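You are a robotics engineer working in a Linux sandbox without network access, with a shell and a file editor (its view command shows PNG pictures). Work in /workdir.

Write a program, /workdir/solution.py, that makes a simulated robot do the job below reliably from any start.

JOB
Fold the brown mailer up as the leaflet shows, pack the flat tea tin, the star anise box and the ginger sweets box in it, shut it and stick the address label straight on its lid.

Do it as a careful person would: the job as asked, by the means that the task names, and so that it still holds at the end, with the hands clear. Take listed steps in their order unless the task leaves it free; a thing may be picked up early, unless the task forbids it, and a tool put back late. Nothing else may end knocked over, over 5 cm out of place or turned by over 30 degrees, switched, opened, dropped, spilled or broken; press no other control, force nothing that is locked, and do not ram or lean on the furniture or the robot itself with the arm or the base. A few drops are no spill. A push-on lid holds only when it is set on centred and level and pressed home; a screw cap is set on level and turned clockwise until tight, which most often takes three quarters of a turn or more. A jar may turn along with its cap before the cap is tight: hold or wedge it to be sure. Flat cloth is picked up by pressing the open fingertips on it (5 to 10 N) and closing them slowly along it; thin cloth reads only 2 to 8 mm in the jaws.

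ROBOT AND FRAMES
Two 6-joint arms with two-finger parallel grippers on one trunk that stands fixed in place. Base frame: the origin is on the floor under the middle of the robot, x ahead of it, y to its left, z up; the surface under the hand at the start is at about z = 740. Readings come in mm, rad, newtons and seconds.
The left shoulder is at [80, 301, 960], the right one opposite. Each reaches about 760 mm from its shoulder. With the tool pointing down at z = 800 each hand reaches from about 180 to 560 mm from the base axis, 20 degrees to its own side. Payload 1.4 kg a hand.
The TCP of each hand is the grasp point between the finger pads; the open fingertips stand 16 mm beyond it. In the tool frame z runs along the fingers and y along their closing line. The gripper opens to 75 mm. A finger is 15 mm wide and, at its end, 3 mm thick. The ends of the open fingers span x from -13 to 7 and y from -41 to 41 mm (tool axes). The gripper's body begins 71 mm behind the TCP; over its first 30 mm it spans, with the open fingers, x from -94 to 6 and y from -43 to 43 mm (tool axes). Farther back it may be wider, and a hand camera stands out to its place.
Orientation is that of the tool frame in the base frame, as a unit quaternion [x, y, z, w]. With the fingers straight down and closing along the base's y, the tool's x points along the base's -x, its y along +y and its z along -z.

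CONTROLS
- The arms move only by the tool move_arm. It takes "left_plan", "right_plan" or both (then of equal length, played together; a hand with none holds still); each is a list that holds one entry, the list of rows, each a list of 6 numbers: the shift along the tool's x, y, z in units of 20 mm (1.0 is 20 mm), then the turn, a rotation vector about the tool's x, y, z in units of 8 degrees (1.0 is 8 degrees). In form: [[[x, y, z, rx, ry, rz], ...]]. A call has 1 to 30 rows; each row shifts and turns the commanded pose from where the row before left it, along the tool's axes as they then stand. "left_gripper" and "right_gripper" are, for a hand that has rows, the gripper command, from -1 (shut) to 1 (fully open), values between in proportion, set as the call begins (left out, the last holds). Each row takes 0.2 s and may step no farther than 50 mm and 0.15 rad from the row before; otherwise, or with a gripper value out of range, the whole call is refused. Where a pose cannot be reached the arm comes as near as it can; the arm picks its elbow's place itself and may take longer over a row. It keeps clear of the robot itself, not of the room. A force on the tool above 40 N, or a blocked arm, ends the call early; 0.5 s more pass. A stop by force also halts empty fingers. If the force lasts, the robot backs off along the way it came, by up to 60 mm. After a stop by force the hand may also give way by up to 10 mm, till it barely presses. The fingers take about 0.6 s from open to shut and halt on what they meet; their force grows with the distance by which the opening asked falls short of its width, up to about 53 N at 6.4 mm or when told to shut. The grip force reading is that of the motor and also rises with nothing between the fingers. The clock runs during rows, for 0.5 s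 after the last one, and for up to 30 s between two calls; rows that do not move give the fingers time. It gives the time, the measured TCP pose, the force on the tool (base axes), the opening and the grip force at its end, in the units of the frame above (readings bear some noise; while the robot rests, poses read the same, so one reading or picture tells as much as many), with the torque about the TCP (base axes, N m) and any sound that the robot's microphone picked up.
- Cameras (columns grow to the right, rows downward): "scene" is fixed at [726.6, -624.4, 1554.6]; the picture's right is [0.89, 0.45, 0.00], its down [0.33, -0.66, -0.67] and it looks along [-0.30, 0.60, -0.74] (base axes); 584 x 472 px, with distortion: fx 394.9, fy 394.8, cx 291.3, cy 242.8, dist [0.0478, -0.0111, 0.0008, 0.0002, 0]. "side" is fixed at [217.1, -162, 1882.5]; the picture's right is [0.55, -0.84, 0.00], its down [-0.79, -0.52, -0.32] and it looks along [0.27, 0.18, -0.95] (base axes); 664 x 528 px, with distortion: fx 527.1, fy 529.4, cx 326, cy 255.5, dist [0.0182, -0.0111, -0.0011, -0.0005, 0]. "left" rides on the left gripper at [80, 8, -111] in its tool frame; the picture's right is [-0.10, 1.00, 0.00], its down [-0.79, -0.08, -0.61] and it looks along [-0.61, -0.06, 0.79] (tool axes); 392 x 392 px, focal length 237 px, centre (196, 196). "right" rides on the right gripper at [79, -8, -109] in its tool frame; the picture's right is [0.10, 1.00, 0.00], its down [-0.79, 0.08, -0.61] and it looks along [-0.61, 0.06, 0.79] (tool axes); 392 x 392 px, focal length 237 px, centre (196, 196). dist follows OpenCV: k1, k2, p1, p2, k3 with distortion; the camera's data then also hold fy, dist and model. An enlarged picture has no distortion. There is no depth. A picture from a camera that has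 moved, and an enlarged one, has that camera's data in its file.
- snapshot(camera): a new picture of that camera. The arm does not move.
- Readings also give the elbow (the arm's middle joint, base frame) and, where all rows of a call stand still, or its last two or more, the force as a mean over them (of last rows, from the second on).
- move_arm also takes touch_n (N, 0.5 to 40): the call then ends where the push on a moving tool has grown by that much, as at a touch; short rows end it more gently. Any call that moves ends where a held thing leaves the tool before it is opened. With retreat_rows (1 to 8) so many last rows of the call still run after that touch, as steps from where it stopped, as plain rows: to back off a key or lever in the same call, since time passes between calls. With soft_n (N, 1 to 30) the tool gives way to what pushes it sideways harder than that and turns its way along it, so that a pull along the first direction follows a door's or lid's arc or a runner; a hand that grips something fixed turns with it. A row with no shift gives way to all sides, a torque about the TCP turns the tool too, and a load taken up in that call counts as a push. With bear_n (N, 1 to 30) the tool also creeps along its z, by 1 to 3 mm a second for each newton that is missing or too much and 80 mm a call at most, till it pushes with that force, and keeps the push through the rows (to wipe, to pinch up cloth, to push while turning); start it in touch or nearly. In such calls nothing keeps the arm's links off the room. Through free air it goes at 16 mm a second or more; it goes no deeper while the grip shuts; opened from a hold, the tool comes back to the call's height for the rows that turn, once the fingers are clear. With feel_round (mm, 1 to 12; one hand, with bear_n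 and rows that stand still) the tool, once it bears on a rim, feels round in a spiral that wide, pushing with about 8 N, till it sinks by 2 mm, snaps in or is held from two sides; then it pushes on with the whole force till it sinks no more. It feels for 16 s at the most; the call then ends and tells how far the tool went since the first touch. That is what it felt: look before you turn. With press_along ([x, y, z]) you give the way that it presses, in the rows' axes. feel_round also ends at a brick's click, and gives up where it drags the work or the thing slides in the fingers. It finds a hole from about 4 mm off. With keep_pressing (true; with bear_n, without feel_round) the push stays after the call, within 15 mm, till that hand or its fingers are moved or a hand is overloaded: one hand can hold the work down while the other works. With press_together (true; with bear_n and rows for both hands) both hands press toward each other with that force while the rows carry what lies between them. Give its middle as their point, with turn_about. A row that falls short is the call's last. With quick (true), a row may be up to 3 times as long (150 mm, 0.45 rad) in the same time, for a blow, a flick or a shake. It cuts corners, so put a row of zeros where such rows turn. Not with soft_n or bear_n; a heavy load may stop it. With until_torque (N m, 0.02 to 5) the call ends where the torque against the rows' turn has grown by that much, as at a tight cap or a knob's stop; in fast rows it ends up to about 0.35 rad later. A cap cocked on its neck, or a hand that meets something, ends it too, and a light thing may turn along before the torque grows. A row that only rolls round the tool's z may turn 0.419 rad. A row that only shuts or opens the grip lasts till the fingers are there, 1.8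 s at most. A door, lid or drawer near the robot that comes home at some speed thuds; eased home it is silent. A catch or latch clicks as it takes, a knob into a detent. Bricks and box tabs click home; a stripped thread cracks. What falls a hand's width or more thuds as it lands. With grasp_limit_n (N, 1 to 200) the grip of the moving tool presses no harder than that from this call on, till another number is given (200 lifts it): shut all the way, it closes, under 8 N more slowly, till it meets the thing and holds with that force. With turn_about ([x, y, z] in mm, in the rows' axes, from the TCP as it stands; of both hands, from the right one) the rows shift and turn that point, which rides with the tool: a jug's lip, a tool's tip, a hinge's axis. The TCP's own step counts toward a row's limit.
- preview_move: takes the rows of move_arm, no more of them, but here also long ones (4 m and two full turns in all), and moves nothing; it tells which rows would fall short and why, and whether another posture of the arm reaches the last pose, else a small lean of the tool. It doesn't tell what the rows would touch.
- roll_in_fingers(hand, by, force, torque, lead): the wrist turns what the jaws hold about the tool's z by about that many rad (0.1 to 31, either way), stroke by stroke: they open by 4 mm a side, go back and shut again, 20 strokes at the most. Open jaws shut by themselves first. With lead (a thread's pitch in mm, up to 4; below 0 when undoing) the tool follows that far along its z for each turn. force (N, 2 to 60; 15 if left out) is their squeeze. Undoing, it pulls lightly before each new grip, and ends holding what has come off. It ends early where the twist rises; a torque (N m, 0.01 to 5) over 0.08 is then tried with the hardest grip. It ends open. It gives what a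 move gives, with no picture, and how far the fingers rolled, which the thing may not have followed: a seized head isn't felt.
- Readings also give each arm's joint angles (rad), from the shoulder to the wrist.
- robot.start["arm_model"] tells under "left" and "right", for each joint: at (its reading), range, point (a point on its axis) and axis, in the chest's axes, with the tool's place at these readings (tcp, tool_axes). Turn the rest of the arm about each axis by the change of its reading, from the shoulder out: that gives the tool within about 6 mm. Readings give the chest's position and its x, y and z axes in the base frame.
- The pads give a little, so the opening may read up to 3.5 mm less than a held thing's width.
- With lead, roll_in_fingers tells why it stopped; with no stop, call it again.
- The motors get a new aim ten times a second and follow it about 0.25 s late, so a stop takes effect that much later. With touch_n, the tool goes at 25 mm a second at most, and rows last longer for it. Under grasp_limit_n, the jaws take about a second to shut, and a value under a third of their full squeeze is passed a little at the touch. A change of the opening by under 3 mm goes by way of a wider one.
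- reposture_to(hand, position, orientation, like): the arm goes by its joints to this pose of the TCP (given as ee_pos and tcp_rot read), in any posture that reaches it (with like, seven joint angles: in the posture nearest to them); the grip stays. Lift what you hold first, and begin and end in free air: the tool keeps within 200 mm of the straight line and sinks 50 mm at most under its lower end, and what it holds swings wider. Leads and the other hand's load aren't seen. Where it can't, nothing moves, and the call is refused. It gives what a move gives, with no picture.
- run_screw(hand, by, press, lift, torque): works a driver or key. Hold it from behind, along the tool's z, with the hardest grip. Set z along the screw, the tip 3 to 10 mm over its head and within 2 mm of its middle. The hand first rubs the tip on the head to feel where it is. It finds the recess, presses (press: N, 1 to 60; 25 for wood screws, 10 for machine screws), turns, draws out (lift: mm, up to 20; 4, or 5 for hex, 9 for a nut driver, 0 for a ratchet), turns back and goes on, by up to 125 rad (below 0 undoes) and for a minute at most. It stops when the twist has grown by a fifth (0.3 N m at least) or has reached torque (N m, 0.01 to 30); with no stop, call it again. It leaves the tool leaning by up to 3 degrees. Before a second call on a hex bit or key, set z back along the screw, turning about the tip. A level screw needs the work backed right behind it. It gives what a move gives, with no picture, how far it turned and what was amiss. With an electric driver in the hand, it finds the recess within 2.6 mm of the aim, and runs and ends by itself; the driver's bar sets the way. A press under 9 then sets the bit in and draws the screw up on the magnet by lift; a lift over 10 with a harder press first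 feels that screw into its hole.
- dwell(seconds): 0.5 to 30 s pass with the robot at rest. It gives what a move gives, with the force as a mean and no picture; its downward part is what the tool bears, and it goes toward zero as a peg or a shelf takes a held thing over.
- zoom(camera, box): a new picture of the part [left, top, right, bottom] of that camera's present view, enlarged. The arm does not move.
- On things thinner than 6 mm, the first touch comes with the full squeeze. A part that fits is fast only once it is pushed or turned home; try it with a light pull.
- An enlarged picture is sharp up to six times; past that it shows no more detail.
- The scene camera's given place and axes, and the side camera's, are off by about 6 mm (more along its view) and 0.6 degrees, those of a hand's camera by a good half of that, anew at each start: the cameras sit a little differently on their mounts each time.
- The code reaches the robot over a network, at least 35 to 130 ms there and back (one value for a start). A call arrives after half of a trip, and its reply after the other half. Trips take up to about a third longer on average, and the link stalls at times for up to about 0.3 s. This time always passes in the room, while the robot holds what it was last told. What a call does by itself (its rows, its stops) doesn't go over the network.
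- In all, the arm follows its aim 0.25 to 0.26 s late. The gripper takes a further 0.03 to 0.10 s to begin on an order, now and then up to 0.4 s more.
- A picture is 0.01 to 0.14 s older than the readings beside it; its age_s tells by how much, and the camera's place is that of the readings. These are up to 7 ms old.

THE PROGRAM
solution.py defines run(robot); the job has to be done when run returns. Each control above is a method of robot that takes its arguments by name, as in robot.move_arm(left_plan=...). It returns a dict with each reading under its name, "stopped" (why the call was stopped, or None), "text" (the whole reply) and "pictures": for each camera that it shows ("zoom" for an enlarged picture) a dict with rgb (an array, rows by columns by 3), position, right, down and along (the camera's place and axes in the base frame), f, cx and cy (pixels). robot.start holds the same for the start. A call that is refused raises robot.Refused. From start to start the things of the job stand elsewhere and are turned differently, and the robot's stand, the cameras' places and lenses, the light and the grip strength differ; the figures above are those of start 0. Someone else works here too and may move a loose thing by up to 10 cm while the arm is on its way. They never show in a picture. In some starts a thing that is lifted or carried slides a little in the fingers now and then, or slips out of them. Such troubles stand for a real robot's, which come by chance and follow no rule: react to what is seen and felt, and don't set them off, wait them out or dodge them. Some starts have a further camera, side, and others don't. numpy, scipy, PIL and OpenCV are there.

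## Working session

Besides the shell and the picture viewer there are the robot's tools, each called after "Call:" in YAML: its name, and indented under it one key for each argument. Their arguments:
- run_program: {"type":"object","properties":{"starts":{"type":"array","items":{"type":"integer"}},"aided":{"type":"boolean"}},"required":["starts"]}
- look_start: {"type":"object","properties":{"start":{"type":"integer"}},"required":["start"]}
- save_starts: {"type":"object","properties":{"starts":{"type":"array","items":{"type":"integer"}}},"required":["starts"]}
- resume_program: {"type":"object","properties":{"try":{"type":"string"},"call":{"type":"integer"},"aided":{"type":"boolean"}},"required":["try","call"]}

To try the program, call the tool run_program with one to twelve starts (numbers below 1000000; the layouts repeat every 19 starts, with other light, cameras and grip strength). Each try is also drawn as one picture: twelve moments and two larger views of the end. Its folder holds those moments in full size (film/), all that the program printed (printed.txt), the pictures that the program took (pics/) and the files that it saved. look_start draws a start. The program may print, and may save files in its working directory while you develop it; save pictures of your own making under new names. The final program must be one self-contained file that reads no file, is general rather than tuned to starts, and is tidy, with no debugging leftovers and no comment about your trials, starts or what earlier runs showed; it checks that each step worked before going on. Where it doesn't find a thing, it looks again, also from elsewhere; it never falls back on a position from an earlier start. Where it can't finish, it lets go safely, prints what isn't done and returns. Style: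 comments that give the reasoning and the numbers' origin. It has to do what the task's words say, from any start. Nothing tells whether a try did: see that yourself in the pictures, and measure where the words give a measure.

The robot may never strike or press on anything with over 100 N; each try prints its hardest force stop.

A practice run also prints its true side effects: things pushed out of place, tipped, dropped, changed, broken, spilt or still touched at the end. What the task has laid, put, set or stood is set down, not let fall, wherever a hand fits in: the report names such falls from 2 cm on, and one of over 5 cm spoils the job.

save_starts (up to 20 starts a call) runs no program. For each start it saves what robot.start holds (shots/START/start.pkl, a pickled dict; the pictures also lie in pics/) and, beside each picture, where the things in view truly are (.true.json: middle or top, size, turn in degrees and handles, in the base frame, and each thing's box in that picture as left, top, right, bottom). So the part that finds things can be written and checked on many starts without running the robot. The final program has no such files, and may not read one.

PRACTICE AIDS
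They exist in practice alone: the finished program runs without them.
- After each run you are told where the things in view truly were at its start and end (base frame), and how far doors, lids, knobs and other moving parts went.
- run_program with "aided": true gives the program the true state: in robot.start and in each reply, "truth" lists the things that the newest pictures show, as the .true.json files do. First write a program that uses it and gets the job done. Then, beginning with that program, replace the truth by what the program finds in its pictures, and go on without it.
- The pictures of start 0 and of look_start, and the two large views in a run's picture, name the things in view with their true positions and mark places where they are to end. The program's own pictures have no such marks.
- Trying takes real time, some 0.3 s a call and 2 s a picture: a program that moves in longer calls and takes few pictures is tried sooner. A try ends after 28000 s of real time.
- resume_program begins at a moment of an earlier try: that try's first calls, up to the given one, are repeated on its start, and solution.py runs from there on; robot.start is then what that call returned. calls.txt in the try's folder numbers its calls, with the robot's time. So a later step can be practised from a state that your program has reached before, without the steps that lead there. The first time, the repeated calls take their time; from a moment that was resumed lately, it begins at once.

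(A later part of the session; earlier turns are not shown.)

Call:
run_program:
  starts: [78,79,82,84,95,90,94,86,87,96,83,76]
  aided: true

```text
start 78: the program ran to its end; ended at 1362 s after 565 calls; force stops 0; side effects: none; picture: runs/060_start78/film.png
truly, at the start (base frame, mm): brown mailer middle [387.0, 133.0, 741.0], turned -91.0 degrees; flat tea tin middle [520.0, 370.0, 748.0], turned -29.0 degrees; brown mailer inside top [391.0, 133.0, 743.0], turned -91.0 degrees; star anise box middle [628.0, 419.0, 748.0], turned 61.0 degrees; ginger sweets box middle [554.0, 556.0, 748.0], turned 32.0 degrees; address label middle [559.0, -215.0, 815.0], turned -67.0 degrees; brown mailer right front ear middle [293.0, 18.0, 741.0], turned to -0.0 degrees (shut 90.0, open 0.0); brown mailer right outer wall middle [385.0, 5.0, 741.0], turned to -0.0 degrees (shut 90.0, open 0.0); brown mailer right wall top middle [385.0, -32.0, 741.0], turned to 0.0 degrees (shut 90.0, open 0.0); brown mailer right inner wall middle [384.0, -70.0, 741.0], turned to 0.0 degrees (shut 90.0, open 0.0); brown mailer front wall middle [294.0, 135.0, 741.0], turned to -0.0 degrees (shut 90.0, open 0.0); brown mailer right back ear middle [477.0, 16.0, 741.0], turned to 0.0 degrees (shut 90.0, open 0.0); brown mailer back wall middle [481.0, 132.0, 741.0], turned to -0.0 degrees (shut 90.0, open 0.0); brown mailer left front ear middle [297.0, 251.0, 741.0], turned to -0.0 degrees (shut 90.0, open 0.0); brown mailer left outer wall middle [389.0, 261.0, 741.0], turned to -0.0 degrees (shut 90.0, open 0.0); brown mailer right lid wing middle [571.0, 23.0, 741.0], turned to 0.0 degrees (shut 90.0, open 0.0)
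truly, at the end (base frame, mm): brown mailer middle [393.0, 107.0, 741.0], turned -72.0 degrees; flat tea tin middle [401.0, 78.0, 751.0], turned -71.0 degrees; star anise box middle [382.0, 138.0, 751.0], turned 108.0 degrees; ginger sweets box middle [392.0, 112.0, 768.0], turned 108.0 degrees; address label middle [397.0, 86.0, 810.0], turned -72.0 degrees; brown mailer left wall top middle [365.0, 193.0, 811.0], turned to 81.1 degrees (shut 90.0, open 0.0); brown mailer left front ear middle [334.0, 182.0, 775.0], turned to 89.5 degrees (shut 90.0, open 0.0); brown mailer left lid wing middle [369.0, 186.0, 782.0], turned to 89.2 degrees (shut 90.0, open 0.0); brown mailer left outer wall middle [364.0, 196.0, 776.0], turned to 89.7 degrees (shut 90.0, open 0.0); brown mailer left inner wall middle [366.0, 189.0, 778.0], turned to 98.2 degrees (shut 90.0, open 0.0); brown mailer right wall top middle [421.0, 21.0, 811.0], turned to 81.2 degrees (shut 90.0, open 0.0); brown mailer left back ear middle [395.0, 203.0, 774.0], turned to 89.5 degrees (shut 90.0, open 0.0); brown mailer right front ear middle [390.0, 11.0, 775.0], turned to 89.5 degrees (shut 90.0, open 0.0); brown mailer lid middle [393.0, 107.0, 808.0], turned to 91.2 degrees (shut 90.0, open 0.0); brown mailer right lid wing middle [419.0, 30.0, 782.0], turned to 92.2 degrees (shut 90.0, open 0.0); brown mailer right inner wall middle [420.0, 25.0, 778.0], turned to 98.2 degrees (shut 90.0, open 0.0)
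truly, parts that move: brown mailer right front ear turns from 90 (shut) to 0 (open) degrees: -0 at the start, -16 to 148.9 on the way, 89.5 at the end; brown mailer right outer wall turns from 90 (shut) to 0 (open) degrees: -0 at the start, -0.1 to 90.4 on the way, 89.7 at the end; brown mailer right wall top turns from 90 (shut) to 0 (open) degrees: 0 at the start, 0 to 97.4 on the way, 81.2 at the end; brown mailer right inner wall turns from 90 (shut) to 0 (open) degrees: 0 at the start, 0 to 101 on the way, 98.2 at the end; brown mailer front wall turns from 90 (shut) to 0 (open) degrees: -0 at the start, -0 to 143.7 on the way, 89.1 at the end; brown mailer right back ear turns from 90 (shut) to 0 (open) degrees: 0 at the start, -26.8 to 142 on the way, 89.5 at the end; brown mailer back wall turns from 90 (shut) to 0 (open) degrees: -0 at the start, -0.4 to 147.4 on the way, 91.1 at the end; brown mailer left front ear turns from 90 (shut) to 0 (open) degrees: -0 at the start, -16 to 146.4 on the way, 89.5 at the end
tag 232348-8053
    label at [ 0.  -1.4 -0.9] [100.]
#564 == stick_label t=1361: box 393,107,741 y-72
#565 == end t=1362: box 393,107,741 y-72 back=91 flap=88 front=89 LBear=90 LFear=90 Lliner=98 Lrim=81 Lwall=90 Lwing=89 lid=91 RBear=90 RFear=90 Rliner=98 Rrim=81 Rwall=90 Rwing=92
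 real 2282 cpu 210

start 79: the program ran to its end; ended at 1395 s after 596 calls; force stops 0; side effects: none; picture: runs/060_start79/film.png
truly, at the start (base frame, mm): brown mailer middle [358.0, -37.0, 741.0], turned -121.0 degrees; flat tea tin middle [668.0, 366.0, 748.0], turned -148.0 degrees; brown mailer inside top [361.0, -39.0, 743.0], turned -121.0 degrees; star anise box middle [334.0, 222.0, 748.0], turned -156.0 degrees; ginger sweets box middle [485.0, 286.0, 748.0], turned -82.0 degrees; address label middle [328.0, -390.0, 815.0], turned -99.0 degrees; brown mailer right front ear middle [219.0, -90.0, 741.0], turned to -0.0 degrees (shut 90.0, open 0.0); brown mailer front wall middle [278.0, 10.0, 741.0], turned to 0.0 degrees (shut 90.0, open 0.0); brown mailer right outer wall middle [293.0, -147.0, 741.0], turned to -0.0 degrees (shut 90.0, open 0.0); brown mailer right wall top middle [274.0, -180.0, 741.0], turned to 0.0 degrees (shut 90.0, open 0.0); brown mailer right inner wall middle [255.0, -212.0, 741.0], turned to 0.0 degrees (shut 90.0, open 0.0); brown mailer right back ear middle [378.0, -184.0, 741.0], turned to 0.0 degrees (shut 90.0, open 0.0); brown mailer back wall middle [439.0, -85.0, 741.0], turned to -0.0 degrees (shut 90.0, open 0.0); brown mailer left front ear middle [338.0, 110.0, 741.0], turned to -0.0 degrees (shut 90.0, open 0.0); brown mailer left outer wall middle [423.0, 73.0, 741.0], turned to -0.0 degrees (shut 90.0, open 0.0); brown mailer left back ear middle [496.0, 16.0, 741.0], turned to 0.0 degrees (shut 90.0, open 0.0)
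truly, at the end (base frame, mm): brown mailer middle [377.0, 121.0, 741.0], turned -73.0 degrees; flat tea tin middle [386.0, 87.0, 751.0], turned -73.0 degrees; brown mailer inside top [381.0, 122.0, 743.0], turned -73.0 degrees; star anise box middle [368.0, 149.0, 751.0], turned -72.0 degrees; ginger sweets box middle [376.0, 120.0, 768.0], turned -74.0 degrees; address label middle [382.0, 102.0, 811.0], turned -71.0 degrees; brown mailer left wall top middle [351.0, 207.0, 811.0], turned to 81.3 degrees (shut 90.0, open 0.0); brown mailer left lid wing middle [354.0, 199.0, 784.0], turned to 91.4 degrees (shut 90.0, open 0.0); brown mailer left front ear middle [319.0, 197.0, 775.0], turned to 89.5 degrees (shut 90.0, open 0.0); brown mailer left outer wall middle [350.0, 210.0, 776.0], turned to 89.7 degrees (shut 90.0, open 0.0); brown mailer left inner wall middle [352.0, 204.0, 778.0], turned to 98.0 degrees (shut 90.0, open 0.0); brown mailer right wall top middle [404.0, 35.0, 811.0], turned to 80.6 degrees (shut 90.0, open 0.0); brown mailer left back ear middle [381.0, 217.0, 774.0], turned to 89.5 degrees (shut 90.0, open 0.0); brown mailer right front ear middle [372.0, 25.0, 775.0], turned to 89.5 degrees (shut 90.0, open 0.0); brown mailer lid middle [377.0, 121.0, 810.0], turned to 89.9 degrees (shut 90.0, open 0.0); brown mailer right lid wing middle [402.0, 42.0, 784.0], turned to 89.1 degrees (shut 90.0, open 0.0)
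truly, parts that move: brown mailer right front ear turns from 90 (shut) to 0 (open) degrees: -0 at the start, -11.9 to 149.7 on the way, 89.5 at the end; brown mailer front wall turns from 90 (shut) to 0 (open) degrees: 0 at the start, 0 to 142.1 on the way, 89.1 at the end; brown mailer right outer wall turns from 90 (shut) to 0 (open) degrees: -0 at the start, -0.1 to 90.4 on the way, 89.7 at the end; brown mailer right wall top turns from 90 (shut) to 0 (open) degrees: 0 at the start, 0 to 97.9 on the way, 80.6 at the end; brown mailer right inner wall turns from 90 (shut) to 0 (open) degrees: 0 at the start, -0.1 to 109.7 on the way, 98.8 at the end; brown mailer right back ear turns from 90 (shut) to 0 (open) degrees: 0 at the start, -25.4 to 141 on the way, 89.5 at the end; brown mailer back wall turns from 90 (shut) to 0 (open) degrees: -0 at the start, -0.4 to 147 on the way, 91.1 at the end; brown mailer left front ear turns from 90 (shut) to 0 (open) degrees: -0 at the start, -11.9 to 151.1 on the way, 89.5 at the end
tag 232348-8955
    label at [-1.  -1.5  1.9] [98.1]
#595 == stick_label t=1394: box 377,121,741 y-73 flap=90
#596 == end t=1395: box 377,121,741 y-73 back=91 flap=90 front=89 LBear=90 LFear=90 Lliner=98 Lrim=81 Lwall=90 Lwing=91 lid=90 RBear=90 RFear=90 Rliner=99 Rrim=81 Rwall=90 Rwing=89
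 real 2311 cpu 215

start 82: the program ran to its end; ended at 1387 s after 607 calls; force stops 0; side effects: none; picture: runs/060_start82/film.png
truly, at the start (base frame, mm): brown mailer middle [403.0, -96.0, 741.0], turned -89.0 degrees; flat tea tin middle [365.0, 266.0, 748.0], turned -105.0 degrees; brown mailer inside top [407.0, -96.0, 743.0], turned -89.0 degrees; star anise box middle [488.0, 184.0, 748.0], turned -97.0 degrees; ginger sweets box middle [514.0, 320.0, 748.0], turned -96.0 degrees; address label middle [457.0, -408.0, 815.0], turned -60.0 degrees; brown mailer right front ear middle [312.0, -213.0, 741.0], turned to -0.0 degrees (shut 90.0, open 0.0); brown mailer right outer wall middle [404.0, -224.0, 741.0], turned to -0.0 degrees (shut 90.0, open 0.0); brown mailer front wall middle [309.0, -97.0, 741.0], turned to 0.0 degrees (shut 90.0, open 0.0); brown mailer right wall top middle [404.0, -262.0, 741.0], turned to 0.0 degrees (shut 90.0, open 0.0); brown mailer right inner wall middle [404.0, -299.0, 741.0], turned to 0.0 degrees (shut 90.0, open 0.0); brown mailer right back ear middle [496.0, -212.0, 741.0], turned to 0.0 degrees (shut 90.0, open 0.0); brown mailer back wall middle [496.0, -96.0, 741.0], turned to -0.0 degrees (shut 90.0, open 0.0); brown mailer left front ear middle [310.0, 19.0, 741.0], turned to -0.0 degrees (shut 90.0, open 0.0); brown mailer left outer wall middle [402.0, 32.0, 741.0], turned to -0.0 degrees (shut 90.0, open 0.0); label feeder middle [489.0, -389.0, 777.0], turned -60.0 degrees
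truly, at the end (base frame, mm): brown mailer middle [357.0, 159.0, 741.0], turned -60.0 degrees; flat tea tin middle [373.0, 126.0, 751.0], turned -62.0 degrees; brown mailer inside top [360.0, 161.0, 743.0], turned -60.0 degrees; star anise box middle [341.0, 182.0, 751.0], turned -61.0 degrees; ginger sweets box middle [356.0, 158.0, 768.0], turned -61.0 degrees; address label middle [382.0, 106.0, 812.0], turned -69.0 degrees; brown mailer left wall top middle [312.0, 237.0, 811.0], turned to 81.6 degrees (shut 90.0, open 0.0); brown mailer left lid wing middle [316.0, 230.0, 784.0], turned to 89.6 degrees (shut 90.0, open 0.0); brown mailer left outer wall middle [310.0, 240.0, 776.0], turned to 89.7 degrees (shut 90.0, open 0.0); brown mailer left inner wall middle [314.0, 233.0, 778.0], turned to 97.7 degrees (shut 90.0, open 0.0); brown mailer left front ear middle [283.0, 220.0, 775.0], turned to 89.5 degrees (shut 90.0, open 0.0); brown mailer left back ear middle [340.0, 253.0, 774.0], turned to 89.5 degrees (shut 90.0, open 0.0); brown mailer lid middle [357.0, 159.0, 809.0], turned to 89.9 degrees (shut 90.0, open 0.0); brown mailer tuck flap middle [308.0, 130.0, 777.0], turned to 89.7 degrees (shut 90.0, open 0.0); brown mailer front wall middle [305.0, 129.0, 776.0], turned to 89.1 degrees (shut 90.0, open 0.0); brown mailer back wall middle [408.0, 188.0, 776.0], turned to 91.1 degrees (shut 90.0, open 0.0)
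truly, parts that move: brown mailer right front ear turns from 90 (shut) to 0 (open) degrees: -0 at the start, -15.9 to 148.4 on the way, 89.5 at the end; brown mailer right outer wall turns from 90 (shut) to 0 (open) degrees: -0 at the start, -0.1 to 90.4 on the way, 89.6 at the end; brown mailer front wall turns from 90 (shut) to 0 (open) degrees: 0 at the start, 0 to 143.7 on the way, 89.1 at the end; brown mailer right wall top turns from 90 (shut) to 0 (open) degrees: 0 at the start, 0 to 96.7 on the way, 86.4 at the end; brown mailer right inner wall turns from 90 (shut) to 0 (open) degrees: 0 at the start, 0 to 105.5 on the way, 93 at the end; brown mailer right back ear turns from 90 (shut) to 0 (open) degrees: 0 at the start, -21 to 142.5 on the way, 89.5 at the end; brown mailer back wall turns from 90 (shut) to 0 (open) degrees: -0 at the start, -0.4 to 145.4 on the way, 91.1 at the end; brown mailer left front ear turns from 90 (shut) to 0 (open) degrees: -0 at the start, -15.9 to 148.9 on the way, 89.5 at the end
tag 232348-7117
    label at [37.4 -3.8 -9.2] [85.8]
TROUBLE stick_label the label does not lie straight on the lid []
#607 == end t=1387: box 357,159,741 y-60 back=91 flap=90 front=89 LBear=90 LFear=90 Lliner=98 Lrim=82 Lwall=90 Lwing=90 lid=90 RBear=90 RFear=90 Rliner=93 Rrim=86 Rwall=90 Rwing=92
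 real 2294 cpu 224

start 84: the program ran to its end; ended at 1422 s after 612 calls; force stops 0; side effects: none; picture: runs/060_start84/film.png
truly, at the start (base frame, mm): brown mailer middle [456.0, -78.0, 741.0], turned -116.0 degrees; flat tea tin middle [448.0, 245.0, 748.0], turned -2.0 degrees; brown mailer inside top [459.0, -80.0, 743.0], turned -116.0 degrees; star anise box middle [548.0, 341.0, 748.0], turned 79.0 degrees; ginger sweets box middle [558.0, 229.0, 748.0], turned 142.0 degrees; address label middle [445.0, -363.0, 815.0], turned -108.0 degrees; label feeder middle [481.0, -375.0, 777.0], turned -108.0 degrees; brown mailer right inner wall middle [368.0, -262.0, 741.0], turned to 0.0 degrees (shut 90.0, open 0.0); brown mailer right wall top middle [384.0, -228.0, 741.0], turned to 0.0 degrees (shut 90.0, open 0.0); brown mailer right outer wall middle [401.0, -194.0, 741.0], turned to -0.0 degrees (shut 90.0, open 0.0); brown mailer right front ear middle [322.0, -144.0, 741.0], turned to -0.0 degrees (shut 90.0, open 0.0); brown mailer right back ear middle [489.0, -223.0, 741.0], turned to 0.0 degrees (shut 90.0, open 0.0); brown mailer right lid wing middle [577.0, -256.0, 741.0], turned to 0.0 degrees (shut 90.0, open 0.0)
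truly, at the end (base frame, mm): brown mailer middle [393.0, 102.0, 741.0], turned -72.0 degrees; flat tea tin middle [402.0, 74.0, 751.0], turned 108.0 degrees; brown mailer inside top [397.0, 103.0, 743.0], turned -72.0 degrees; star anise box middle [385.0, 133.0, 751.0], turned 107.0 degrees; ginger sweets box middle [395.0, 106.0, 768.0], turned 107.0 degrees; address label middle [460.0, -400.0, 815.0], turned -162.0 degrees; label feeder middle [481.0, -375.0, 777.0], turned -107.0 degrees; brown mailer left wall top middle [365.0, 187.0, 811.0], turned to 81.3 degrees (shut 90.0, open 0.0); brown mailer left lid wing middle [368.0, 180.0, 784.0], turned to 89.1 degrees (shut 90.0, open 0.0); brown mailer left front ear middle [334.0, 177.0, 775.0], turned to 89.5 degrees (shut 90.0, open 0.0); brown mailer left outer wall middle [364.0, 191.0, 776.0], turned to 89.7 degrees (shut 90.0, open 0.0); brown mailer left inner wall middle [367.0, 184.0, 778.0], turned to 98.0 degrees (shut 90.0, open 0.0); brown mailer left back ear middle [396.0, 197.0, 774.0], turned to 89.5 degrees (shut 90.0, open 0.0); brown mailer lid middle [393.0, 102.0, 809.0], turned to 90.1 degrees (shut 90.0, open 0.0); brown mailer tuck flap middle [339.0, 84.0, 777.0], turned to 89.6 degrees (shut 90.0, open 0.0); brown mailer front wall middle [337.0, 83.0, 776.0], turned to 89.2 degrees (shut 90.0, open 0.0)
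truly, parts that move: brown mailer right inner wall turns from 90 (shut) to 0 (open) degrees: 0 at the start, 0 to 105.5 on the way, 98.6 at the end; brown mailer right wall top turns from 90 (shut) to 0 (open) degrees: 0 at the start, 0 to 93.1 on the way, 80.7 at the end; brown mailer right outer wall turns from 90 (shut) to 0 (open) degrees: -0 at the start, -0.3 to 90.4 on the way, 89.7 at the end; brown mailer right front ear turns from 90 (shut) to 0 (open) degrees: -0 at the start, -11.2 to 152 on the way, 89.5 at the end; brown mailer right back ear turns from 90 (shut) to 0 (open) degrees: 0 at the start, -24.7 to 145 on the way, 89.5 at the end; brown mailer right lid wing turns from 90 (shut) to 0 (open) degrees: 0 at the start, 0 to 156.3 on the way, 92.7 at the end; brown mailer front wall turns from 90 (shut) to 0 (open) degrees: 0 at the start, 0 to 141.7 on the way, 89.2 at the end; brown mailer left front ear turns from 90 (shut) to 0 (open) degrees: -0 at the start, -11.2 to 152.8 on the way, 89.5 at the end
tag 232349-4424
    found feeder err 1,1,0 sh 95
TROUBLE stick_label the label is not in the fingers ['fetch_label']
#612 == end t=1422: box 393,102,741 y-72 back=91 flap=90 front=89 LBear=90 LFear=90 Lliner=98 Lrim=81 Lwall=90 Lwing=89 lid=90 RBear=90 RFear=90 Rliner=99 Rrim=81 Rwall=90 Rwing=93
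 real 2179 cpu 208

start 95: the program ran to its end; ended at 1481 s after 657 calls; force stops 0; side effects: none; picture: runs/060_start95/film.png
truly, at the start (base frame, mm): brown mailer middle [465.0, 142.0, 741.0], turned 118.0 degrees; flat tea tin middle [429.0, 566.0, 748.0], turned 43.0 degrees; brown mailer inside top [461.0, 140.0, 743.0], turned 118.0 degrees; star anise box middle [354.0, 437.0, 748.0], turned 95.0 degrees; ginger sweets box middle [568.0, 418.0, 748.0], turned -177.0 degrees; address label middle [527.0, -213.0, 815.0], turned -126.0 degrees; brown mailer tuck flap middle [222.0, 15.0, 741.0], turned to -0.0 degrees (shut 90.0, open 0.0); brown mailer lid middle [300.0, 56.0, 741.0], turned to -0.0 degrees (shut 90.0, open 0.0); brown mailer left lid wing middle [350.0, -40.0, 741.0], turned to 0.0 degrees (shut 90.0, open 0.0); brown mailer back wall middle [382.0, 99.0, 741.0], turned to -0.0 degrees (shut 90.0, open 0.0); brown mailer left back ear middle [437.0, -4.0, 741.0], turned to 0.0 degrees (shut 90.0, open 0.0); brown mailer right lid wing middle [250.0, 151.0, 741.0], turned to 0.0 degrees (shut 90.0, open 0.0); brown mailer right inner wall middle [370.0, 322.0, 741.0], turned to 0.0 degrees (shut 90.0, open 0.0); brown mailer right wall top middle [388.0, 289.0, 741.0], turned to 0.0 degrees (shut 90.0, open 0.0); brown mailer right back ear middle [329.0, 202.0, 741.0], turned to 0.0 degrees (shut 90.0, open 0.0); brown mailer right outer wall middle [405.0, 255.0, 741.0], turned to -0.0 degrees (shut 90.0, open 0.0)
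truly, at the end (base frame, mm): brown mailer middle [394.0, 113.0, 741.0], turned -71.0 degrees; flat tea tin middle [405.0, 82.0, 751.0], turned 110.0 degrees; brown mailer inside top [398.0, 114.0, 743.0], turned -71.0 degrees; star anise box middle [384.0, 142.0, 751.0], turned 108.0 degrees; ginger sweets box middle [394.0, 116.0, 768.0], turned 108.0 degrees; address label middle [402.0, 94.0, 812.0], turned -70.0 degrees; brown mailer left wall top middle [366.0, 198.0, 811.0], turned to 80.1 degrees (shut 90.0, open 0.0); brown mailer left lid wing middle [369.0, 191.0, 784.0], turned to 89.6 degrees (shut 90.0, open 0.0); brown mailer left front ear middle [334.0, 187.0, 775.0], turned to 89.5 degrees (shut 90.0, open 0.0); brown mailer left outer wall middle [365.0, 201.0, 776.0], turned to 89.7 degrees (shut 90.0, open 0.0); brown mailer left inner wall middle [367.0, 194.0, 778.0], turned to 99.3 degrees (shut 90.0, open 0.0); brown mailer right wall top middle [423.0, 27.0, 811.0], turned to 81.2 degrees (shut 90.0, open 0.0); brown mailer left back ear middle [396.0, 208.0, 774.0], turned to 89.5 degrees (shut 90.0, open 0.0); brown mailer right front ear middle [392.0, 17.0, 775.0], turned to 89.5 degrees (shut 90.0, open 0.0); brown mailer lid middle [395.0, 113.0, 810.0], turned to 89.3 degrees (shut 90.0, open 0.0); brown mailer right lid wing middle [420.0, 37.0, 784.0], turned to 94.3 degrees (shut 90.0, open 0.0)
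truly, parts that move: brown mailer tuck flap turns from 90 (shut) to 0 (open) degrees: -0 at the start, -0.4 to 133.5 on the way, 90.4 at the end; brown mailer lid turns from 90 (shut) to 0 (open) degrees: -0 at the start, -15.5 to 91.2 on the way, 89.3 at the end; brown mailer left lid wing turns from 90 (shut) to 0 (open) degrees: 0 at the start, -20.6 to 151.2 on the way, 89.6 at the end; brown mailer back wall turns from 90 (shut) to 0 (open) degrees: -0 at the start, -0.4 to 144.2 on the way, 91.1 at the end; brown mailer left back ear turns from 90 (shut) to 0 (open) degrees: 0 at the start, -17.9 to 143 on the way, 89.5 at the end; brown mailer right lid wing turns from 90 (shut) to 0 (open) degrees: 0 at the start, 0 to 160.5 on the way, 94.3 at the end; brown mailer right inner wall turns from 90 (shut) to 0 (open) degrees: 0 at the start, 0 to 103.1 on the way, 98.1 at the end; brown mailer right wall top turns from 90 (shut) to 0 (open) degrees: 0 at the start, -0.2 to 93.3 on the way, 81.2 at the end
tag 232348-5886
    label at [-0.8  2.4  1.2] [95.8]
#656 == stick_label t=1480: box 394,113,741 y-71
#657 == end t=1480: box 394,113,741 y-71 back=91 flap=90 front=89 LBear=90 LFear=90 Lliner=99 Lrim=80 Lwall=90 Lwing=90 lid=89 RBear=90 RFear=90 Rliner=98 Rrim=81 Rwall=90 Rwing=94
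 real 2426 cpu 223

start 90: the program ran to its end; ended at 1343 s after 575 calls; force stops 0; side effects: none; picture: runs/060_start90/film.png
truly, at the start (base frame, mm): brown mailer middle [430.0, -9.0, 741.0], turned -54.0 degrees; flat tea tin middle [415.0, 314.0, 748.0], turned 75.0 degrees; brown mailer inside top [434.0, -6.0, 743.0], turned -54.0 degrees; star anise box middle [641.0, 397.0, 748.0], turned 110.0 degrees; ginger sweets box middle [612.0, 283.0, 748.0], turned -71.0 degrees; address label middle [379.0, -316.0, 815.0], turned -55.0 degrees; brown mailer front wall middle [355.0, -63.0, 741.0], turned to 0.0 degrees (shut 90.0, open 0.0); brown mailer left front ear middle [288.0, 32.0, 741.0], turned to -0.0 degrees (shut 90.0, open 0.0); brown mailer right front ear middle [424.0, -157.0, 741.0], turned to -0.0 degrees (shut 90.0, open 0.0); brown mailer left outer wall middle [355.0, 95.0, 741.0], turned to -0.0 degrees (shut 90.0, open 0.0); brown mailer right outer wall middle [505.0, -112.0, 741.0], turned to -0.0 degrees (shut 90.0, open 0.0); brown mailer left wall top middle [333.0, 126.0, 741.0], turned to -0.0 degrees (shut 90.0, open 0.0); label feeder middle [410.0, -294.0, 777.0], turned -55.0 degrees; brown mailer back wall middle [506.0, 46.0, 741.0], turned to -0.0 degrees (shut 90.0, open 0.0); brown mailer right wall top middle [528.0, -143.0, 741.0], turned to 0.0 degrees (shut 90.0, open 0.0); brown mailer left inner wall middle [311.0, 156.0, 741.0], turned to -0.0 degrees (shut 90.0, open 0.0)
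truly, at the end (base frame, mm): brown mailer middle [386.0, 125.0, 741.0], turned -69.0 degrees; flat tea tin middle [394.0, 93.0, 751.0], turned 111.0 degrees; brown mailer inside top [390.0, 126.0, 743.0], turned -69.0 degrees; address label middle [394.0, 102.0, 810.0], turned -69.0 degrees; brown mailer left wall top middle [354.0, 209.0, 811.0], turned to 81.2 degrees (shut 90.0, open 0.0); brown mailer left lid wing middle [358.0, 202.0, 782.0], turned to 89.2 degrees (shut 90.0, open 0.0); brown mailer left front ear middle [323.0, 197.0, 775.0], turned to 89.5 degrees (shut 90.0, open 0.0); brown mailer left outer wall middle [353.0, 212.0, 776.0], turned to 89.7 degrees (shut 90.0, open 0.0); brown mailer left inner wall middle [356.0, 205.0, 778.0], turned to 98.2 degrees (shut 90.0, open 0.0); brown mailer left back ear middle [384.0, 220.0, 774.0], turned to 89.5 degrees (shut 90.0, open 0.0); brown mailer right wall top middle [419.0, 41.0, 811.0], turned to 81.3 degrees (shut 90.0, open 0.0); brown mailer lid middle [387.0, 125.0, 808.0], turned to 91.2 degrees (shut 90.0, open 0.0); brown mailer right front ear middle [388.0, 29.0, 775.0], turned to 89.5 degrees (shut 90.0, open 0.0); brown mailer right lid wing middle [416.0, 49.0, 782.0], turned to 92.0 degrees (shut 90.0, open 0.0); brown mailer right outer wall middle [420.0, 37.0, 776.0], turned to 89.7 degrees (shut 90.0, open 0.0); brown mailer right inner wall middle [417.0, 44.0, 778.0], turned to 98.0 degrees (shut 90.0, open 0.0)
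truly, parts that move: brown mailer front wall turns from 90 (shut) to 0 (open) degrees: 0 at the start, 0 to 142.3 on the way, 89.1 at the end; brown mailer left front ear turns from 90 (shut) to 0 (open) degrees: -0 at the start, -12.4 to 149.8 on the way, 89.5 at the end; brown mailer right front ear turns from 90 (shut) to 0 (open) degrees: -0 at the start, -12.4 to 150.9 on the way, 89.5 at the end; brown mailer left outer wall turns from 90 (shut) to 0 (open) degrees: -0 at the start, -0 to 90.4 on the way, 89.7 at the end; brown mailer right outer wall turns from 90 (shut) to 0 (open) degrees: -0 at the start, -0.4 to 90.4 on the way, 89.7 at the end; brown mailer left wall top turns from 90 (shut) to 0 (open) degrees: -0 at the start, -0.2 to 97.6 on the way, 81.2 at the end; brown mailer back wall turns from 90 (shut) to 0 (open) degrees: -0 at the start, -0.4 to 145.2 on the way, 91.1 at the end; brown mailer right wall top turns from 90 (shut) to 0 (open) degrees: 0 at the start, 0 to 95 on the way, 81.3 at the end
tag 232348-1247
    label at [ 4.1 -0.2 -0.7] [95.9]
#574 == stick_label t=1342: box 386,125,741 y-69
#575 == end t=1343: box 386,125,741 y-69 back=91 flap=88 front=89 LBear=90 LFear=90 Lliner=98 Lrim=81 Lwall=90 Lwing=89 lid=91 RBear=90 RFear=90 Rliner=98 Rrim=81 Rwall=90 Rwing=92
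 real 2143 cpu 215

start 94: the program ran to its end; ended at 1440 s after 601 calls; force stops 6, the hardest at 46 N; side effects: parcel front is still touched; picture: runs/060_start94/film.png
truly, at the start (base frame, mm): brown mailer middle [496.0, 230.0, 741.0], turned 164.0 degrees; flat tea tin middle [309.0, 488.0, 748.0], turned -35.0 degrees; brown mailer inside top [495.0, 226.0, 743.0], turned 164.0 degrees; star anise box middle [415.0, 584.0, 748.0], turned 31.0 degrees; ginger sweets box middle [548.0, 422.0, 748.0], turned -14.0 degrees; address label middle [504.0, -234.0, 815.0], turned -108.0 degrees; brown mailer right lid wing middle [340.0, 82.0, 741.0], turned to 0.0 degrees (shut 90.0, open 0.0); brown mailer right back ear middle [358.0, 174.0, 741.0], turned to 0.0 degrees (shut 90.0, open 0.0); brown mailer tuck flap middle [419.0, -33.0, 741.0], turned to -0.0 degrees (shut 90.0, open 0.0); brown mailer right inner wall middle [301.0, 287.0, 741.0], turned to 0.0 degrees (shut 90.0, open 0.0); brown mailer lid middle [444.0, 52.0, 741.0], turned to -0.0 degrees (shut 90.0, open 0.0); brown mailer right wall top middle [337.0, 276.0, 741.0], turned to 0.0 degrees (shut 90.0, open 0.0); brown mailer right front ear middle [410.0, 351.0, 741.0], turned to -0.0 degrees (shut 90.0, open 0.0); brown mailer right outer wall middle [373.0, 266.0, 741.0], turned to -0.0 degrees (shut 90.0, open 0.0); brown mailer back wall middle [470.0, 140.0, 741.0], turned to -0.0 degrees (shut 90.0, open 0.0); brown mailer left lid wing middle [547.0, 21.0, 741.0], turned to 0.0 degrees (shut 90.0, open 0.0)
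truly, at the end (base frame, mm): brown mailer middle [407.0, 112.0, 741.0], turned -80.0 degrees; flat tea tin middle [309.0, 488.0, 748.0], turned -35.0 degrees; brown mailer inside top [411.0, 113.0, 743.0], turned -80.0 degrees; star anise box middle [415.0, 584.0, 748.0], turned 31.0 degrees; ginger sweets box middle [302.0, 601.0, 748.0], turned -39.0 degrees; address label middle [504.0, -234.0, 815.0], turned -108.0 degrees; brown mailer front wall middle [349.0, 102.0, 776.0], turned to 89.6 degrees (shut 90.0, open 0.0); brown mailer right front ear middle [391.0, 17.0, 775.0], turned to 88.5 degrees (shut 90.0, open 0.0); brown mailer right back ear middle [461.0, 27.0, 778.0], turned to 82.4 degrees (shut 90.0, open 0.0); brown mailer right outer wall middle [430.0, -13.0, 747.0], turned to 8.7 degrees (shut 90.0, open 0.0); brown mailer back wall middle [470.0, 124.0, 776.0], turned to 81.8 degrees (shut 90.0, open 0.0); brown mailer left front ear middle [358.0, 195.0, 775.0], turned to 89.1 degrees (shut 90.0, open 0.0); brown mailer right wall top middle [437.0, -50.0, 753.0], turned to 0.5 degrees (shut 90.0, open 0.0); brown mailer left inner wall middle [387.0, 218.0, 817.0], turned to 73.4 degrees (shut 90.0, open 0.0); brown mailer lid middle [483.0, 126.0, 867.0], turned to -0.7 degrees (shut 90.0, open 0.0); brown mailer left back ear middle [427.0, 211.0, 778.0], turned to 82.4 degrees (shut 90.0, open 0.0)
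truly, parts that move: brown mailer right lid wing turns from 90 (shut) to 0 (open) degrees: 0 at the start, -0.1 to 0.3 on the way, 0.2 at the end; brown mailer right back ear turns from 90 (shut) to 0 (open) degrees: 0 at the start, -12.2 to 140.8 on the way, 82.4 at the end; brown mailer tuck flap turns from 90 (shut) to 0 (open) degrees: -0 at the start, -0.1 to 0.4 on the way, 0.1 at the end; brown mailer right inner wall turns from 90 (shut) to 0 (open) degrees: 0 at the start, 0 to 0.9 on the way, 0.8 at the end; brown mailer lid turns from 90 (shut) to 0 (open) degrees: -0 at the start, -1.5 to 8.3 on the way, -0.7 at the end; brown mailer right wall top turns from 90 (shut) to 0 (open) degrees: 0 at the start, -0.3 to 1.1 on the way, 0.5 at the end; brown mailer right front ear turns from 90 (shut) to 0 (open) degrees: -0 at the start, -14.3 to 150.9 on the way, 88.5 at the end; brown mailer right outer wall turns from 90 (shut) to 0 (open) degrees: -0 at the start, -0.3 to 12.9 on the way, 8.7 at the end
tag 232349-3635
#600 look roll_l: 407,112,-80 sh 73 Lwall=50 Lrim=59 Lliner=44/74
TROUBLE fold_left the left liner's tabs did not click into their slots ['lock_side']
#601 == end t=1440: box 407,112,741 y-80 back=82 front=90 LBear=82 LFear=89 Lliner=73 Lrim=33 Lwall=69 Lwing=-3 RBear=82 RFear=88 Rwall=9
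 real 2325 cpu 227

start 86: the program ran to its end; ended at 1391 s after 574 calls; force stops 0; side effects: none; picture: runs/060_start86/film.png
truly, at the start (base frame, mm): brown mailer middle [408.0, 74.0, 741.0], turned -109.0 degrees; flat tea tin middle [386.0, 384.0, 748.0], turned -34.0 degrees; brown mailer inside top [412.0, 73.0, 743.0], turned -109.0 degrees; star anise box middle [574.0, 406.0, 748.0], turned 133.0 degrees; ginger sweets box middle [701.0, 406.0, 748.0], turned -62.0 degrees; address label middle [501.0, -246.0, 815.0], turned -93.0 degrees; brown mailer left front ear middle [358.0, 214.0, 741.0], turned to -0.0 degrees (shut 90.0, open 0.0); brown mailer left inner wall middle [473.0, 266.0, 741.0], turned to 0.0 degrees (shut 90.0, open 0.0); brown mailer left wall top middle [461.0, 231.0, 741.0], turned to 0.0 degrees (shut 90.0, open 0.0); brown mailer left outer wall middle [449.0, 195.0, 741.0], turned to -0.0 degrees (shut 90.0, open 0.0); brown mailer front wall middle [319.0, 104.0, 741.0], turned to 0.0 degrees (shut 90.0, open 0.0); label feeder middle [539.0, -248.0, 777.0], turned -93.0 degrees; brown mailer right inner wall middle [343.0, -119.0, 741.0], turned to 0.0 degrees (shut 90.0, open 0.0); brown mailer left back ear middle [532.0, 154.0, 741.0], turned to 0.0 degrees (shut 90.0, open 0.0); brown mailer right wall top middle [355.0, -83.0, 741.0], turned to 0.0 degrees (shut 90.0, open 0.0); brown mailer back wall middle [497.0, 44.0, 741.0], turned to -0.0 degrees (shut 90.0, open 0.0)
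truly, at the end (base frame, mm): brown mailer middle [386.0, 96.0, 741.0], turned -73.0 degrees; flat tea tin middle [394.0, 66.0, 751.0], turned -73.0 degrees; brown mailer inside top [390.0, 97.0, 743.0], turned -73.0 degrees; star anise box middle [376.0, 128.0, 751.0], turned 107.0 degrees; ginger sweets box middle [385.0, 102.0, 768.0], turned -73.0 degrees; address label middle [395.0, 75.0, 810.0], turned -71.0 degrees; brown mailer left wall top middle [359.0, 182.0, 811.0], turned to 83.0 degrees (shut 90.0, open 0.0); brown mailer left front ear middle [328.0, 172.0, 775.0], turned to 89.5 degrees (shut 90.0, open 0.0); brown mailer left lid wing middle [363.0, 175.0, 782.0], turned to 89.2 degrees (shut 90.0, open 0.0); brown mailer left outer wall middle [358.0, 185.0, 776.0], turned to 89.6 degrees (shut 90.0, open 0.0); brown mailer right wall top middle [412.0, 10.0, 811.0], turned to 81.4 degrees (shut 90.0, open 0.0); brown mailer left inner wall middle [360.0, 179.0, 777.0], turned to 96.4 degrees (shut 90.0, open 0.0); brown mailer left back ear middle [390.0, 192.0, 774.0], turned to 89.5 degrees (shut 90.0, open 0.0); brown mailer right front ear middle [381.0, 0.0, 775.0], turned to 89.5 degrees (shut 90.0, open 0.0); brown mailer right lid wing middle [411.0, 18.0, 782.0], turned to 89.2 degrees (shut 90.0, open 0.0); brown mailer lid middle [386.0, 96.0, 808.0], turned to 91.2 degrees (shut 90.0, open 0.0)
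truly, parts that move: brown mailer left front ear turns from 90 (shut) to 0 (open) degrees: -0 at the start, -11.8 to 147.6 on the way, 89.5 at the end; brown mailer left inner wall turns from 90 (shut) to 0 (open) degrees: 0 at the start, 0 to 105.9 on the way, 96.4 at the end; brown mailer left wall top turns from 90 (shut) to 0 (open) degrees: 0 at the start, 0 to 99 on the way, 83 at the end; brown mailer left outer wall turns from 90 (shut) to 0 (open) degrees: -0 at the start, -0 to 90.4 on the way, 89.6 at the end; brown mailer front wall turns from 90 (shut) to 0 (open) degrees: 0 at the start, 0 to 142 on the way, 89.1 at the end; brown mailer right inner wall turns from 90 (shut) to 0 (open) degrees: 0 at the start, 0 to 104.3 on the way, 98 at the end; brown mailer left back ear turns from 90 (shut) to 0 (open) degrees: 0 at the start, -26.3 to 145.3 on the way, 89.5 at the end; brown mailer right wall top turns from 90 (shut) to 0 (open) degrees: 0 at the start, 0 to 90 on the way, 81.4 at the end
tag 232349-3493
    label at [1.  2.3 2. ] [93.1]
#573 == stick_label t=1390: box 386,96,741 y-73
#574 == end t=1391: box 386,96,741 y-73 back=91 flap=88 front=89 LBear=90 LFear=90 Lliner=96 Lrim=83 Lwall=90 Lwing=89 lid=91 RBear=90 RFear=90 Rliner=98 Rrim=81 Rwall=90 Rwing=89
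 real 2246 cpu 226

start 87: the program ran to its end; ended at 1421 s after 584 calls; force stops 0; side effects: none; picture: runs/060_start87/film.png
truly, at the start (base frame, mm): brown mailer middle [459.0, 90.0, 742.0], turned -118.0 degrees; flat tea tin middle [569.0, 395.0, 748.0], turned 111.0 degrees; brown mailer inside top [462.0, 88.0, 743.0], turned -118.0 degrees; star anise box middle [414.0, 466.0, 748.0], turned 112.0 degrees; ginger sweets box middle [760.0, 323.0, 748.0], turned -29.0 degrees; address label middle [452.0, -264.0, 815.0], turned -110.0 degrees; brown mailer left front ear middle [433.0, 236.0, 742.0], turned to 0.0 degrees (shut 90.0, open 0.0); brown mailer front wall middle [377.0, 135.0, 742.0], turned to 0.0 degrees (shut 90.0, open 0.0); label feeder middle [488.0, -277.0, 777.0], turned -110.0 degrees; brown mailer left outer wall middle [520.0, 203.0, 742.0], turned to -0.0 degrees (shut 90.0, open 0.0); brown mailer right front ear middle [322.0, 32.0, 741.0], turned to 0.0 degrees (shut 90.0, open 0.0); brown mailer left wall top middle [538.0, 236.0, 742.0], turned to 0.0 degrees (shut 90.0, open 0.0); brown mailer left inner wall middle [555.0, 269.0, 741.0], turned to 0.0 degrees (shut 90.0, open 0.0); brown mailer right inner wall middle [362.0, -88.0, 742.0], turned to 0.0 degrees (shut 90.0, open 0.0); brown mailer right outer wall middle [398.0, -22.0, 742.0], turned to 0.0 degrees (shut 90.0, open 0.0); brown mailer left back ear middle [595.0, 149.0, 742.0], turned to 0.0 degrees (shut 90.0, open 0.0)
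truly, at the end (base frame, mm): brown mailer middle [392.0, 108.0, 741.0], turned -72.0 degrees; flat tea tin middle [400.0, 79.0, 751.0], turned 110.0 degrees; brown mailer inside top [396.0, 109.0, 743.0], turned -72.0 degrees; star anise box middle [382.0, 140.0, 751.0], turned 109.0 degrees; ginger sweets box middle [392.0, 112.0, 768.0], turned -72.0 degrees; address label middle [391.0, 89.0, 810.0], turned -71.0 degrees; brown mailer left wall top middle [364.0, 193.0, 811.0], turned to 81.4 degrees (shut 90.0, open 0.0); brown mailer left front ear middle [332.0, 183.0, 775.0], turned to 89.5 degrees (shut 90.0, open 0.0); brown mailer left lid wing middle [367.0, 186.0, 783.0], turned to 89.2 degrees (shut 90.0, open 0.0); brown mailer left outer wall middle [363.0, 196.0, 776.0], turned to 89.7 degrees (shut 90.0, open 0.0); brown mailer left inner wall middle [365.0, 190.0, 778.0], turned to 97.9 degrees (shut 90.0, open 0.0); brown mailer right wall top middle [421.0, 22.0, 811.0], turned to 80.8 degrees (shut 90.0, open 0.0); brown mailer left back ear middle [394.0, 203.0, 774.0], turned to 89.5 degrees (shut 90.0, open 0.0); brown mailer right front ear middle [390.0, 12.0, 775.0], turned to 89.5 degrees (shut 90.0, open 0.0); brown mailer lid middle [393.0, 108.0, 808.0], turned to 91.0 degrees (shut 90.0, open 0.0); brown mailer right lid wing middle [419.0, 30.0, 783.0], turned to 89.2 degrees (shut 90.0, open 0.0)
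truly, parts that move: brown mailer left front ear turns from 90 (shut) to 0 (open) degrees: 0 at the start, -11.3 to 152.2 on the way, 89.5 at the end; brown mailer front wall turns from 90 (shut) to 0 (open) degrees: 0 at the start, -0.1 to 141.8 on the way, 89.1 at the end; brown mailer left outer wall turns from 90 (shut) to 0 (open) degrees: -0 at the start, -0 to 90.4 on the way, 89.7 at the end; brown mailer right front ear turns from 90 (shut) to 0 (open) degrees: 0 at the start, -11.3 to 148.4 on the way, 89.5 at the end; brown mailer left wall top turns from 90 (shut) to 0 (open) degrees: 0 at the start, 0 to 98 on the way, 81.4 at the end; brown mailer left inner wall turns from 90 (shut) to 0 (open) degrees: 0 at the start, -0.1 to 110 on the way, 97.9 at the end; brown mailer right inner wall turns from 90 (shut) to 0 (open) degrees: 0 at the start, 0 to 110.1 on the way, 98.6 at the end; brown mailer right outer wall turns from 90 (shut) to 0 (open) degrees: 0 at the start, -0.2 to 90.4 on the way, 89.7 at the end
tag 232348-9905
    label at [-1.5 -7.2  0.1] [99.9]
#583 == stick_label t=1420: box 392,108,741 y-72 flap=89
#584 == end t=1421: box 392,108,741 y-72 back=91 flap=89 front=89 LBear=90 LFear=90 Lliner=98 Lrim=81 Lwall=90 Lwing=89 lid=91 RBear=90 RFear=90 Rliner=99 Rrim=81 Rwall=90 Rwing=89
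 real 2287 cpu 235

start 96: the program ran to its end; ended at 1392 s after 593 calls; force stops 2, the hardest at 40 N; side effects: none; picture: runs/060_start96/film.png
truly, at the start (base frame, mm): brown mailer middle [340.0, 54.0, 741.0], turned -105.0 degrees; flat tea tin middle [249.0, 297.0, 748.0], turned 73.0 degrees; brown mailer inside top [343.0, 53.0, 743.0], turned -105.0 degrees; star anise box middle [394.0, 399.0, 748.0], turned 59.0 degrees; ginger sweets box middle [534.0, 285.0, 748.0], turned 117.0 degrees; address label middle [299.0, -366.0, 815.0], turned -94.0 degrees; brown mailer right front ear middle [221.0, -34.0, 741.0], turned to -0.0 degrees (shut 90.0, open 0.0); brown mailer right outer wall middle [307.0, -69.0, 741.0], turned to -0.0 degrees (shut 90.0, open 0.0); brown mailer right wall top middle [297.0, -106.0, 741.0], turned to 0.0 degrees (shut 90.0, open 0.0); brown mailer front wall middle [250.0, 78.0, 741.0], turned to 0.0 degrees (shut 90.0, open 0.0); brown mailer right inner wall middle [288.0, -142.0, 741.0], turned to 0.0 degrees (shut 90.0, open 0.0); brown mailer right back ear middle [399.0, -82.0, 741.0], turned to 0.0 degrees (shut 90.0, open 0.0); brown mailer back wall middle [430.0, 31.0, 741.0], turned to -0.0 degrees (shut 90.0, open 0.0); brown mailer left front ear middle [280.0, 190.0, 741.0], turned to -0.0 degrees (shut 90.0, open 0.0); brown mailer left outer wall middle [372.0, 178.0, 741.0], turned to -0.0 degrees (shut 90.0, open 0.0); brown mailer right lid wing middle [492.0, -97.0, 741.0], turned to 0.0 degrees (shut 90.0, open 0.0)
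truly, at the end (base frame, mm): brown mailer middle [382.0, 122.0, 741.0], turned -71.0 degrees; flat tea tin middle [391.0, 90.0, 751.0], turned -72.0 degrees; brown mailer inside top [386.0, 123.0, 743.0], turned -71.0 degrees; star anise box middle [370.0, 153.0, 751.0], turned 108.0 degrees; ginger sweets box middle [379.0, 128.0, 768.0], turned 109.0 degrees; address label middle [392.0, 102.0, 810.0], turned -71.0 degrees; brown mailer left wall top middle [353.0, 207.0, 811.0], turned to 81.4 degrees (shut 90.0, open 0.0); brown mailer left lid wing middle [356.0, 200.0, 783.0], turned to 89.2 degrees (shut 90.0, open 0.0); brown mailer left front ear middle [322.0, 197.0, 775.0], turned to 89.5 degrees (shut 90.0, open 0.0); brown mailer left outer wall middle [352.0, 211.0, 776.0], turned to 89.7 degrees (shut 90.0, open 0.0); brown mailer left inner wall middle [354.0, 204.0, 778.0], turned to 97.9 degrees (shut 90.0, open 0.0); brown mailer left back ear middle [383.0, 218.0, 774.0], turned to 89.5 degrees (shut 90.0, open 0.0); brown mailer right wall top middle [411.0, 37.0, 811.0], turned to 80.4 degrees (shut 90.0, open 0.0); brown mailer lid middle [382.0, 122.0, 808.0], turned to 91.1 degrees (shut 90.0, open 0.0); brown mailer right front ear middle [379.0, 26.0, 775.0], turned to 89.5 degrees (shut 90.0, open 0.0); brown mailer right lid wing middle [409.0, 45.0, 782.0], turned to 91.4 degrees (shut 90.0, open 0.0)
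truly, parts that move: brown mailer right front ear turns from 90 (shut) to 0 (open) degrees: -0 at the start, -13.7 to 153.8 on the way, 89.5 at the end; brown mailer right outer wall turns from 90 (shut) to 0 (open) degrees: -0 at the start, -0.2 to 90.4 on the way, 89.7 at the end; brown mailer right wall top turns from 90 (shut) to 0 (open) degrees: 0 at the start, 0 to 98.3 on the way, 80.4 at the end; brown mailer front wall turns from 90 (shut) to 0 (open) degrees: 0 at the start, 0 to 142.9 on the way, 89.1 at the end; brown mailer right inner wall turns from 90 (shut) to 0 (open) degrees: 0 at the start, 0 to 109.3 on the way, 99 at the end; brown mailer right back ear turns from 90 (shut) to 0 (open) degrees: 0 at the start, -27.6 to 145.3 on the way, 89.5 at the end; brown mailer back wall turns from 90 (shut) to 0 (open) degrees: -0 at the start, -0.4 to 147.7 on the way, 91.1 at the end; brown mailer left front ear turns from 90 (shut) to 0 (open) degrees: -0 at the start, -13.7 to 152.7 on the way, 89.5 at the end
tag 232349-8415
    label at [ 3.4  3.6 -0.6] [72.3]
#592 == stick_label t=1391: box 382,122,741 y-71
#593 == end t=1392: box 382,122,741 y-71 back=91 flap=88 front=89 LBear=90 LFear=90 Lliner=98 Lrim=81 Lwall=90 Lwing=89 lid=91 RBear=90 RFear=90 Rliner=99 Rrim=80 Rwall=90 Rwing=91
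 real 2250 cpu 224

start 83: the program ran to its end; ended at 1409 s after 569 calls; force stops 0; side effects: none; picture: runs/060_start83/film.png
truly, at the start (base frame, mm): brown mailer middle [458.0, 29.0, 741.0], turned -120.0 degrees; flat tea tin middle [430.0, 321.0, 748.0], turned -175.0 degrees; brown mailer inside top [461.0, 27.0, 743.0], turned -120.0 degrees; star anise box middle [531.0, 455.0, 748.0], turned 111.0 degrees; ginger sweets box middle [657.0, 446.0, 748.0], turned -27.0 degrees; address label middle [507.0, -356.0, 815.0], turned -69.0 degrees; label feeder middle [542.0, -343.0, 777.0], turned -69.0 degrees; brown mailer right inner wall middle [356.0, -146.0, 741.0], turned to 0.0 degrees (shut 90.0, open 0.0); brown mailer right wall top middle [375.0, -114.0, 741.0], turned to 0.0 degrees (shut 90.0, open 0.0); brown mailer right outer wall middle [394.0, -81.0, 741.0], turned to -0.0 degrees (shut 90.0, open 0.0); brown mailer right back ear middle [479.0, -118.0, 741.0], turned to 0.0 degrees (shut 90.0, open 0.0); brown mailer right lid wing middle [564.0, -157.0, 741.0], turned to 0.0 degrees (shut 90.0, open 0.0); brown mailer right front ear middle [320.0, -25.0, 741.0], turned to -0.0 degrees (shut 90.0, open 0.0)
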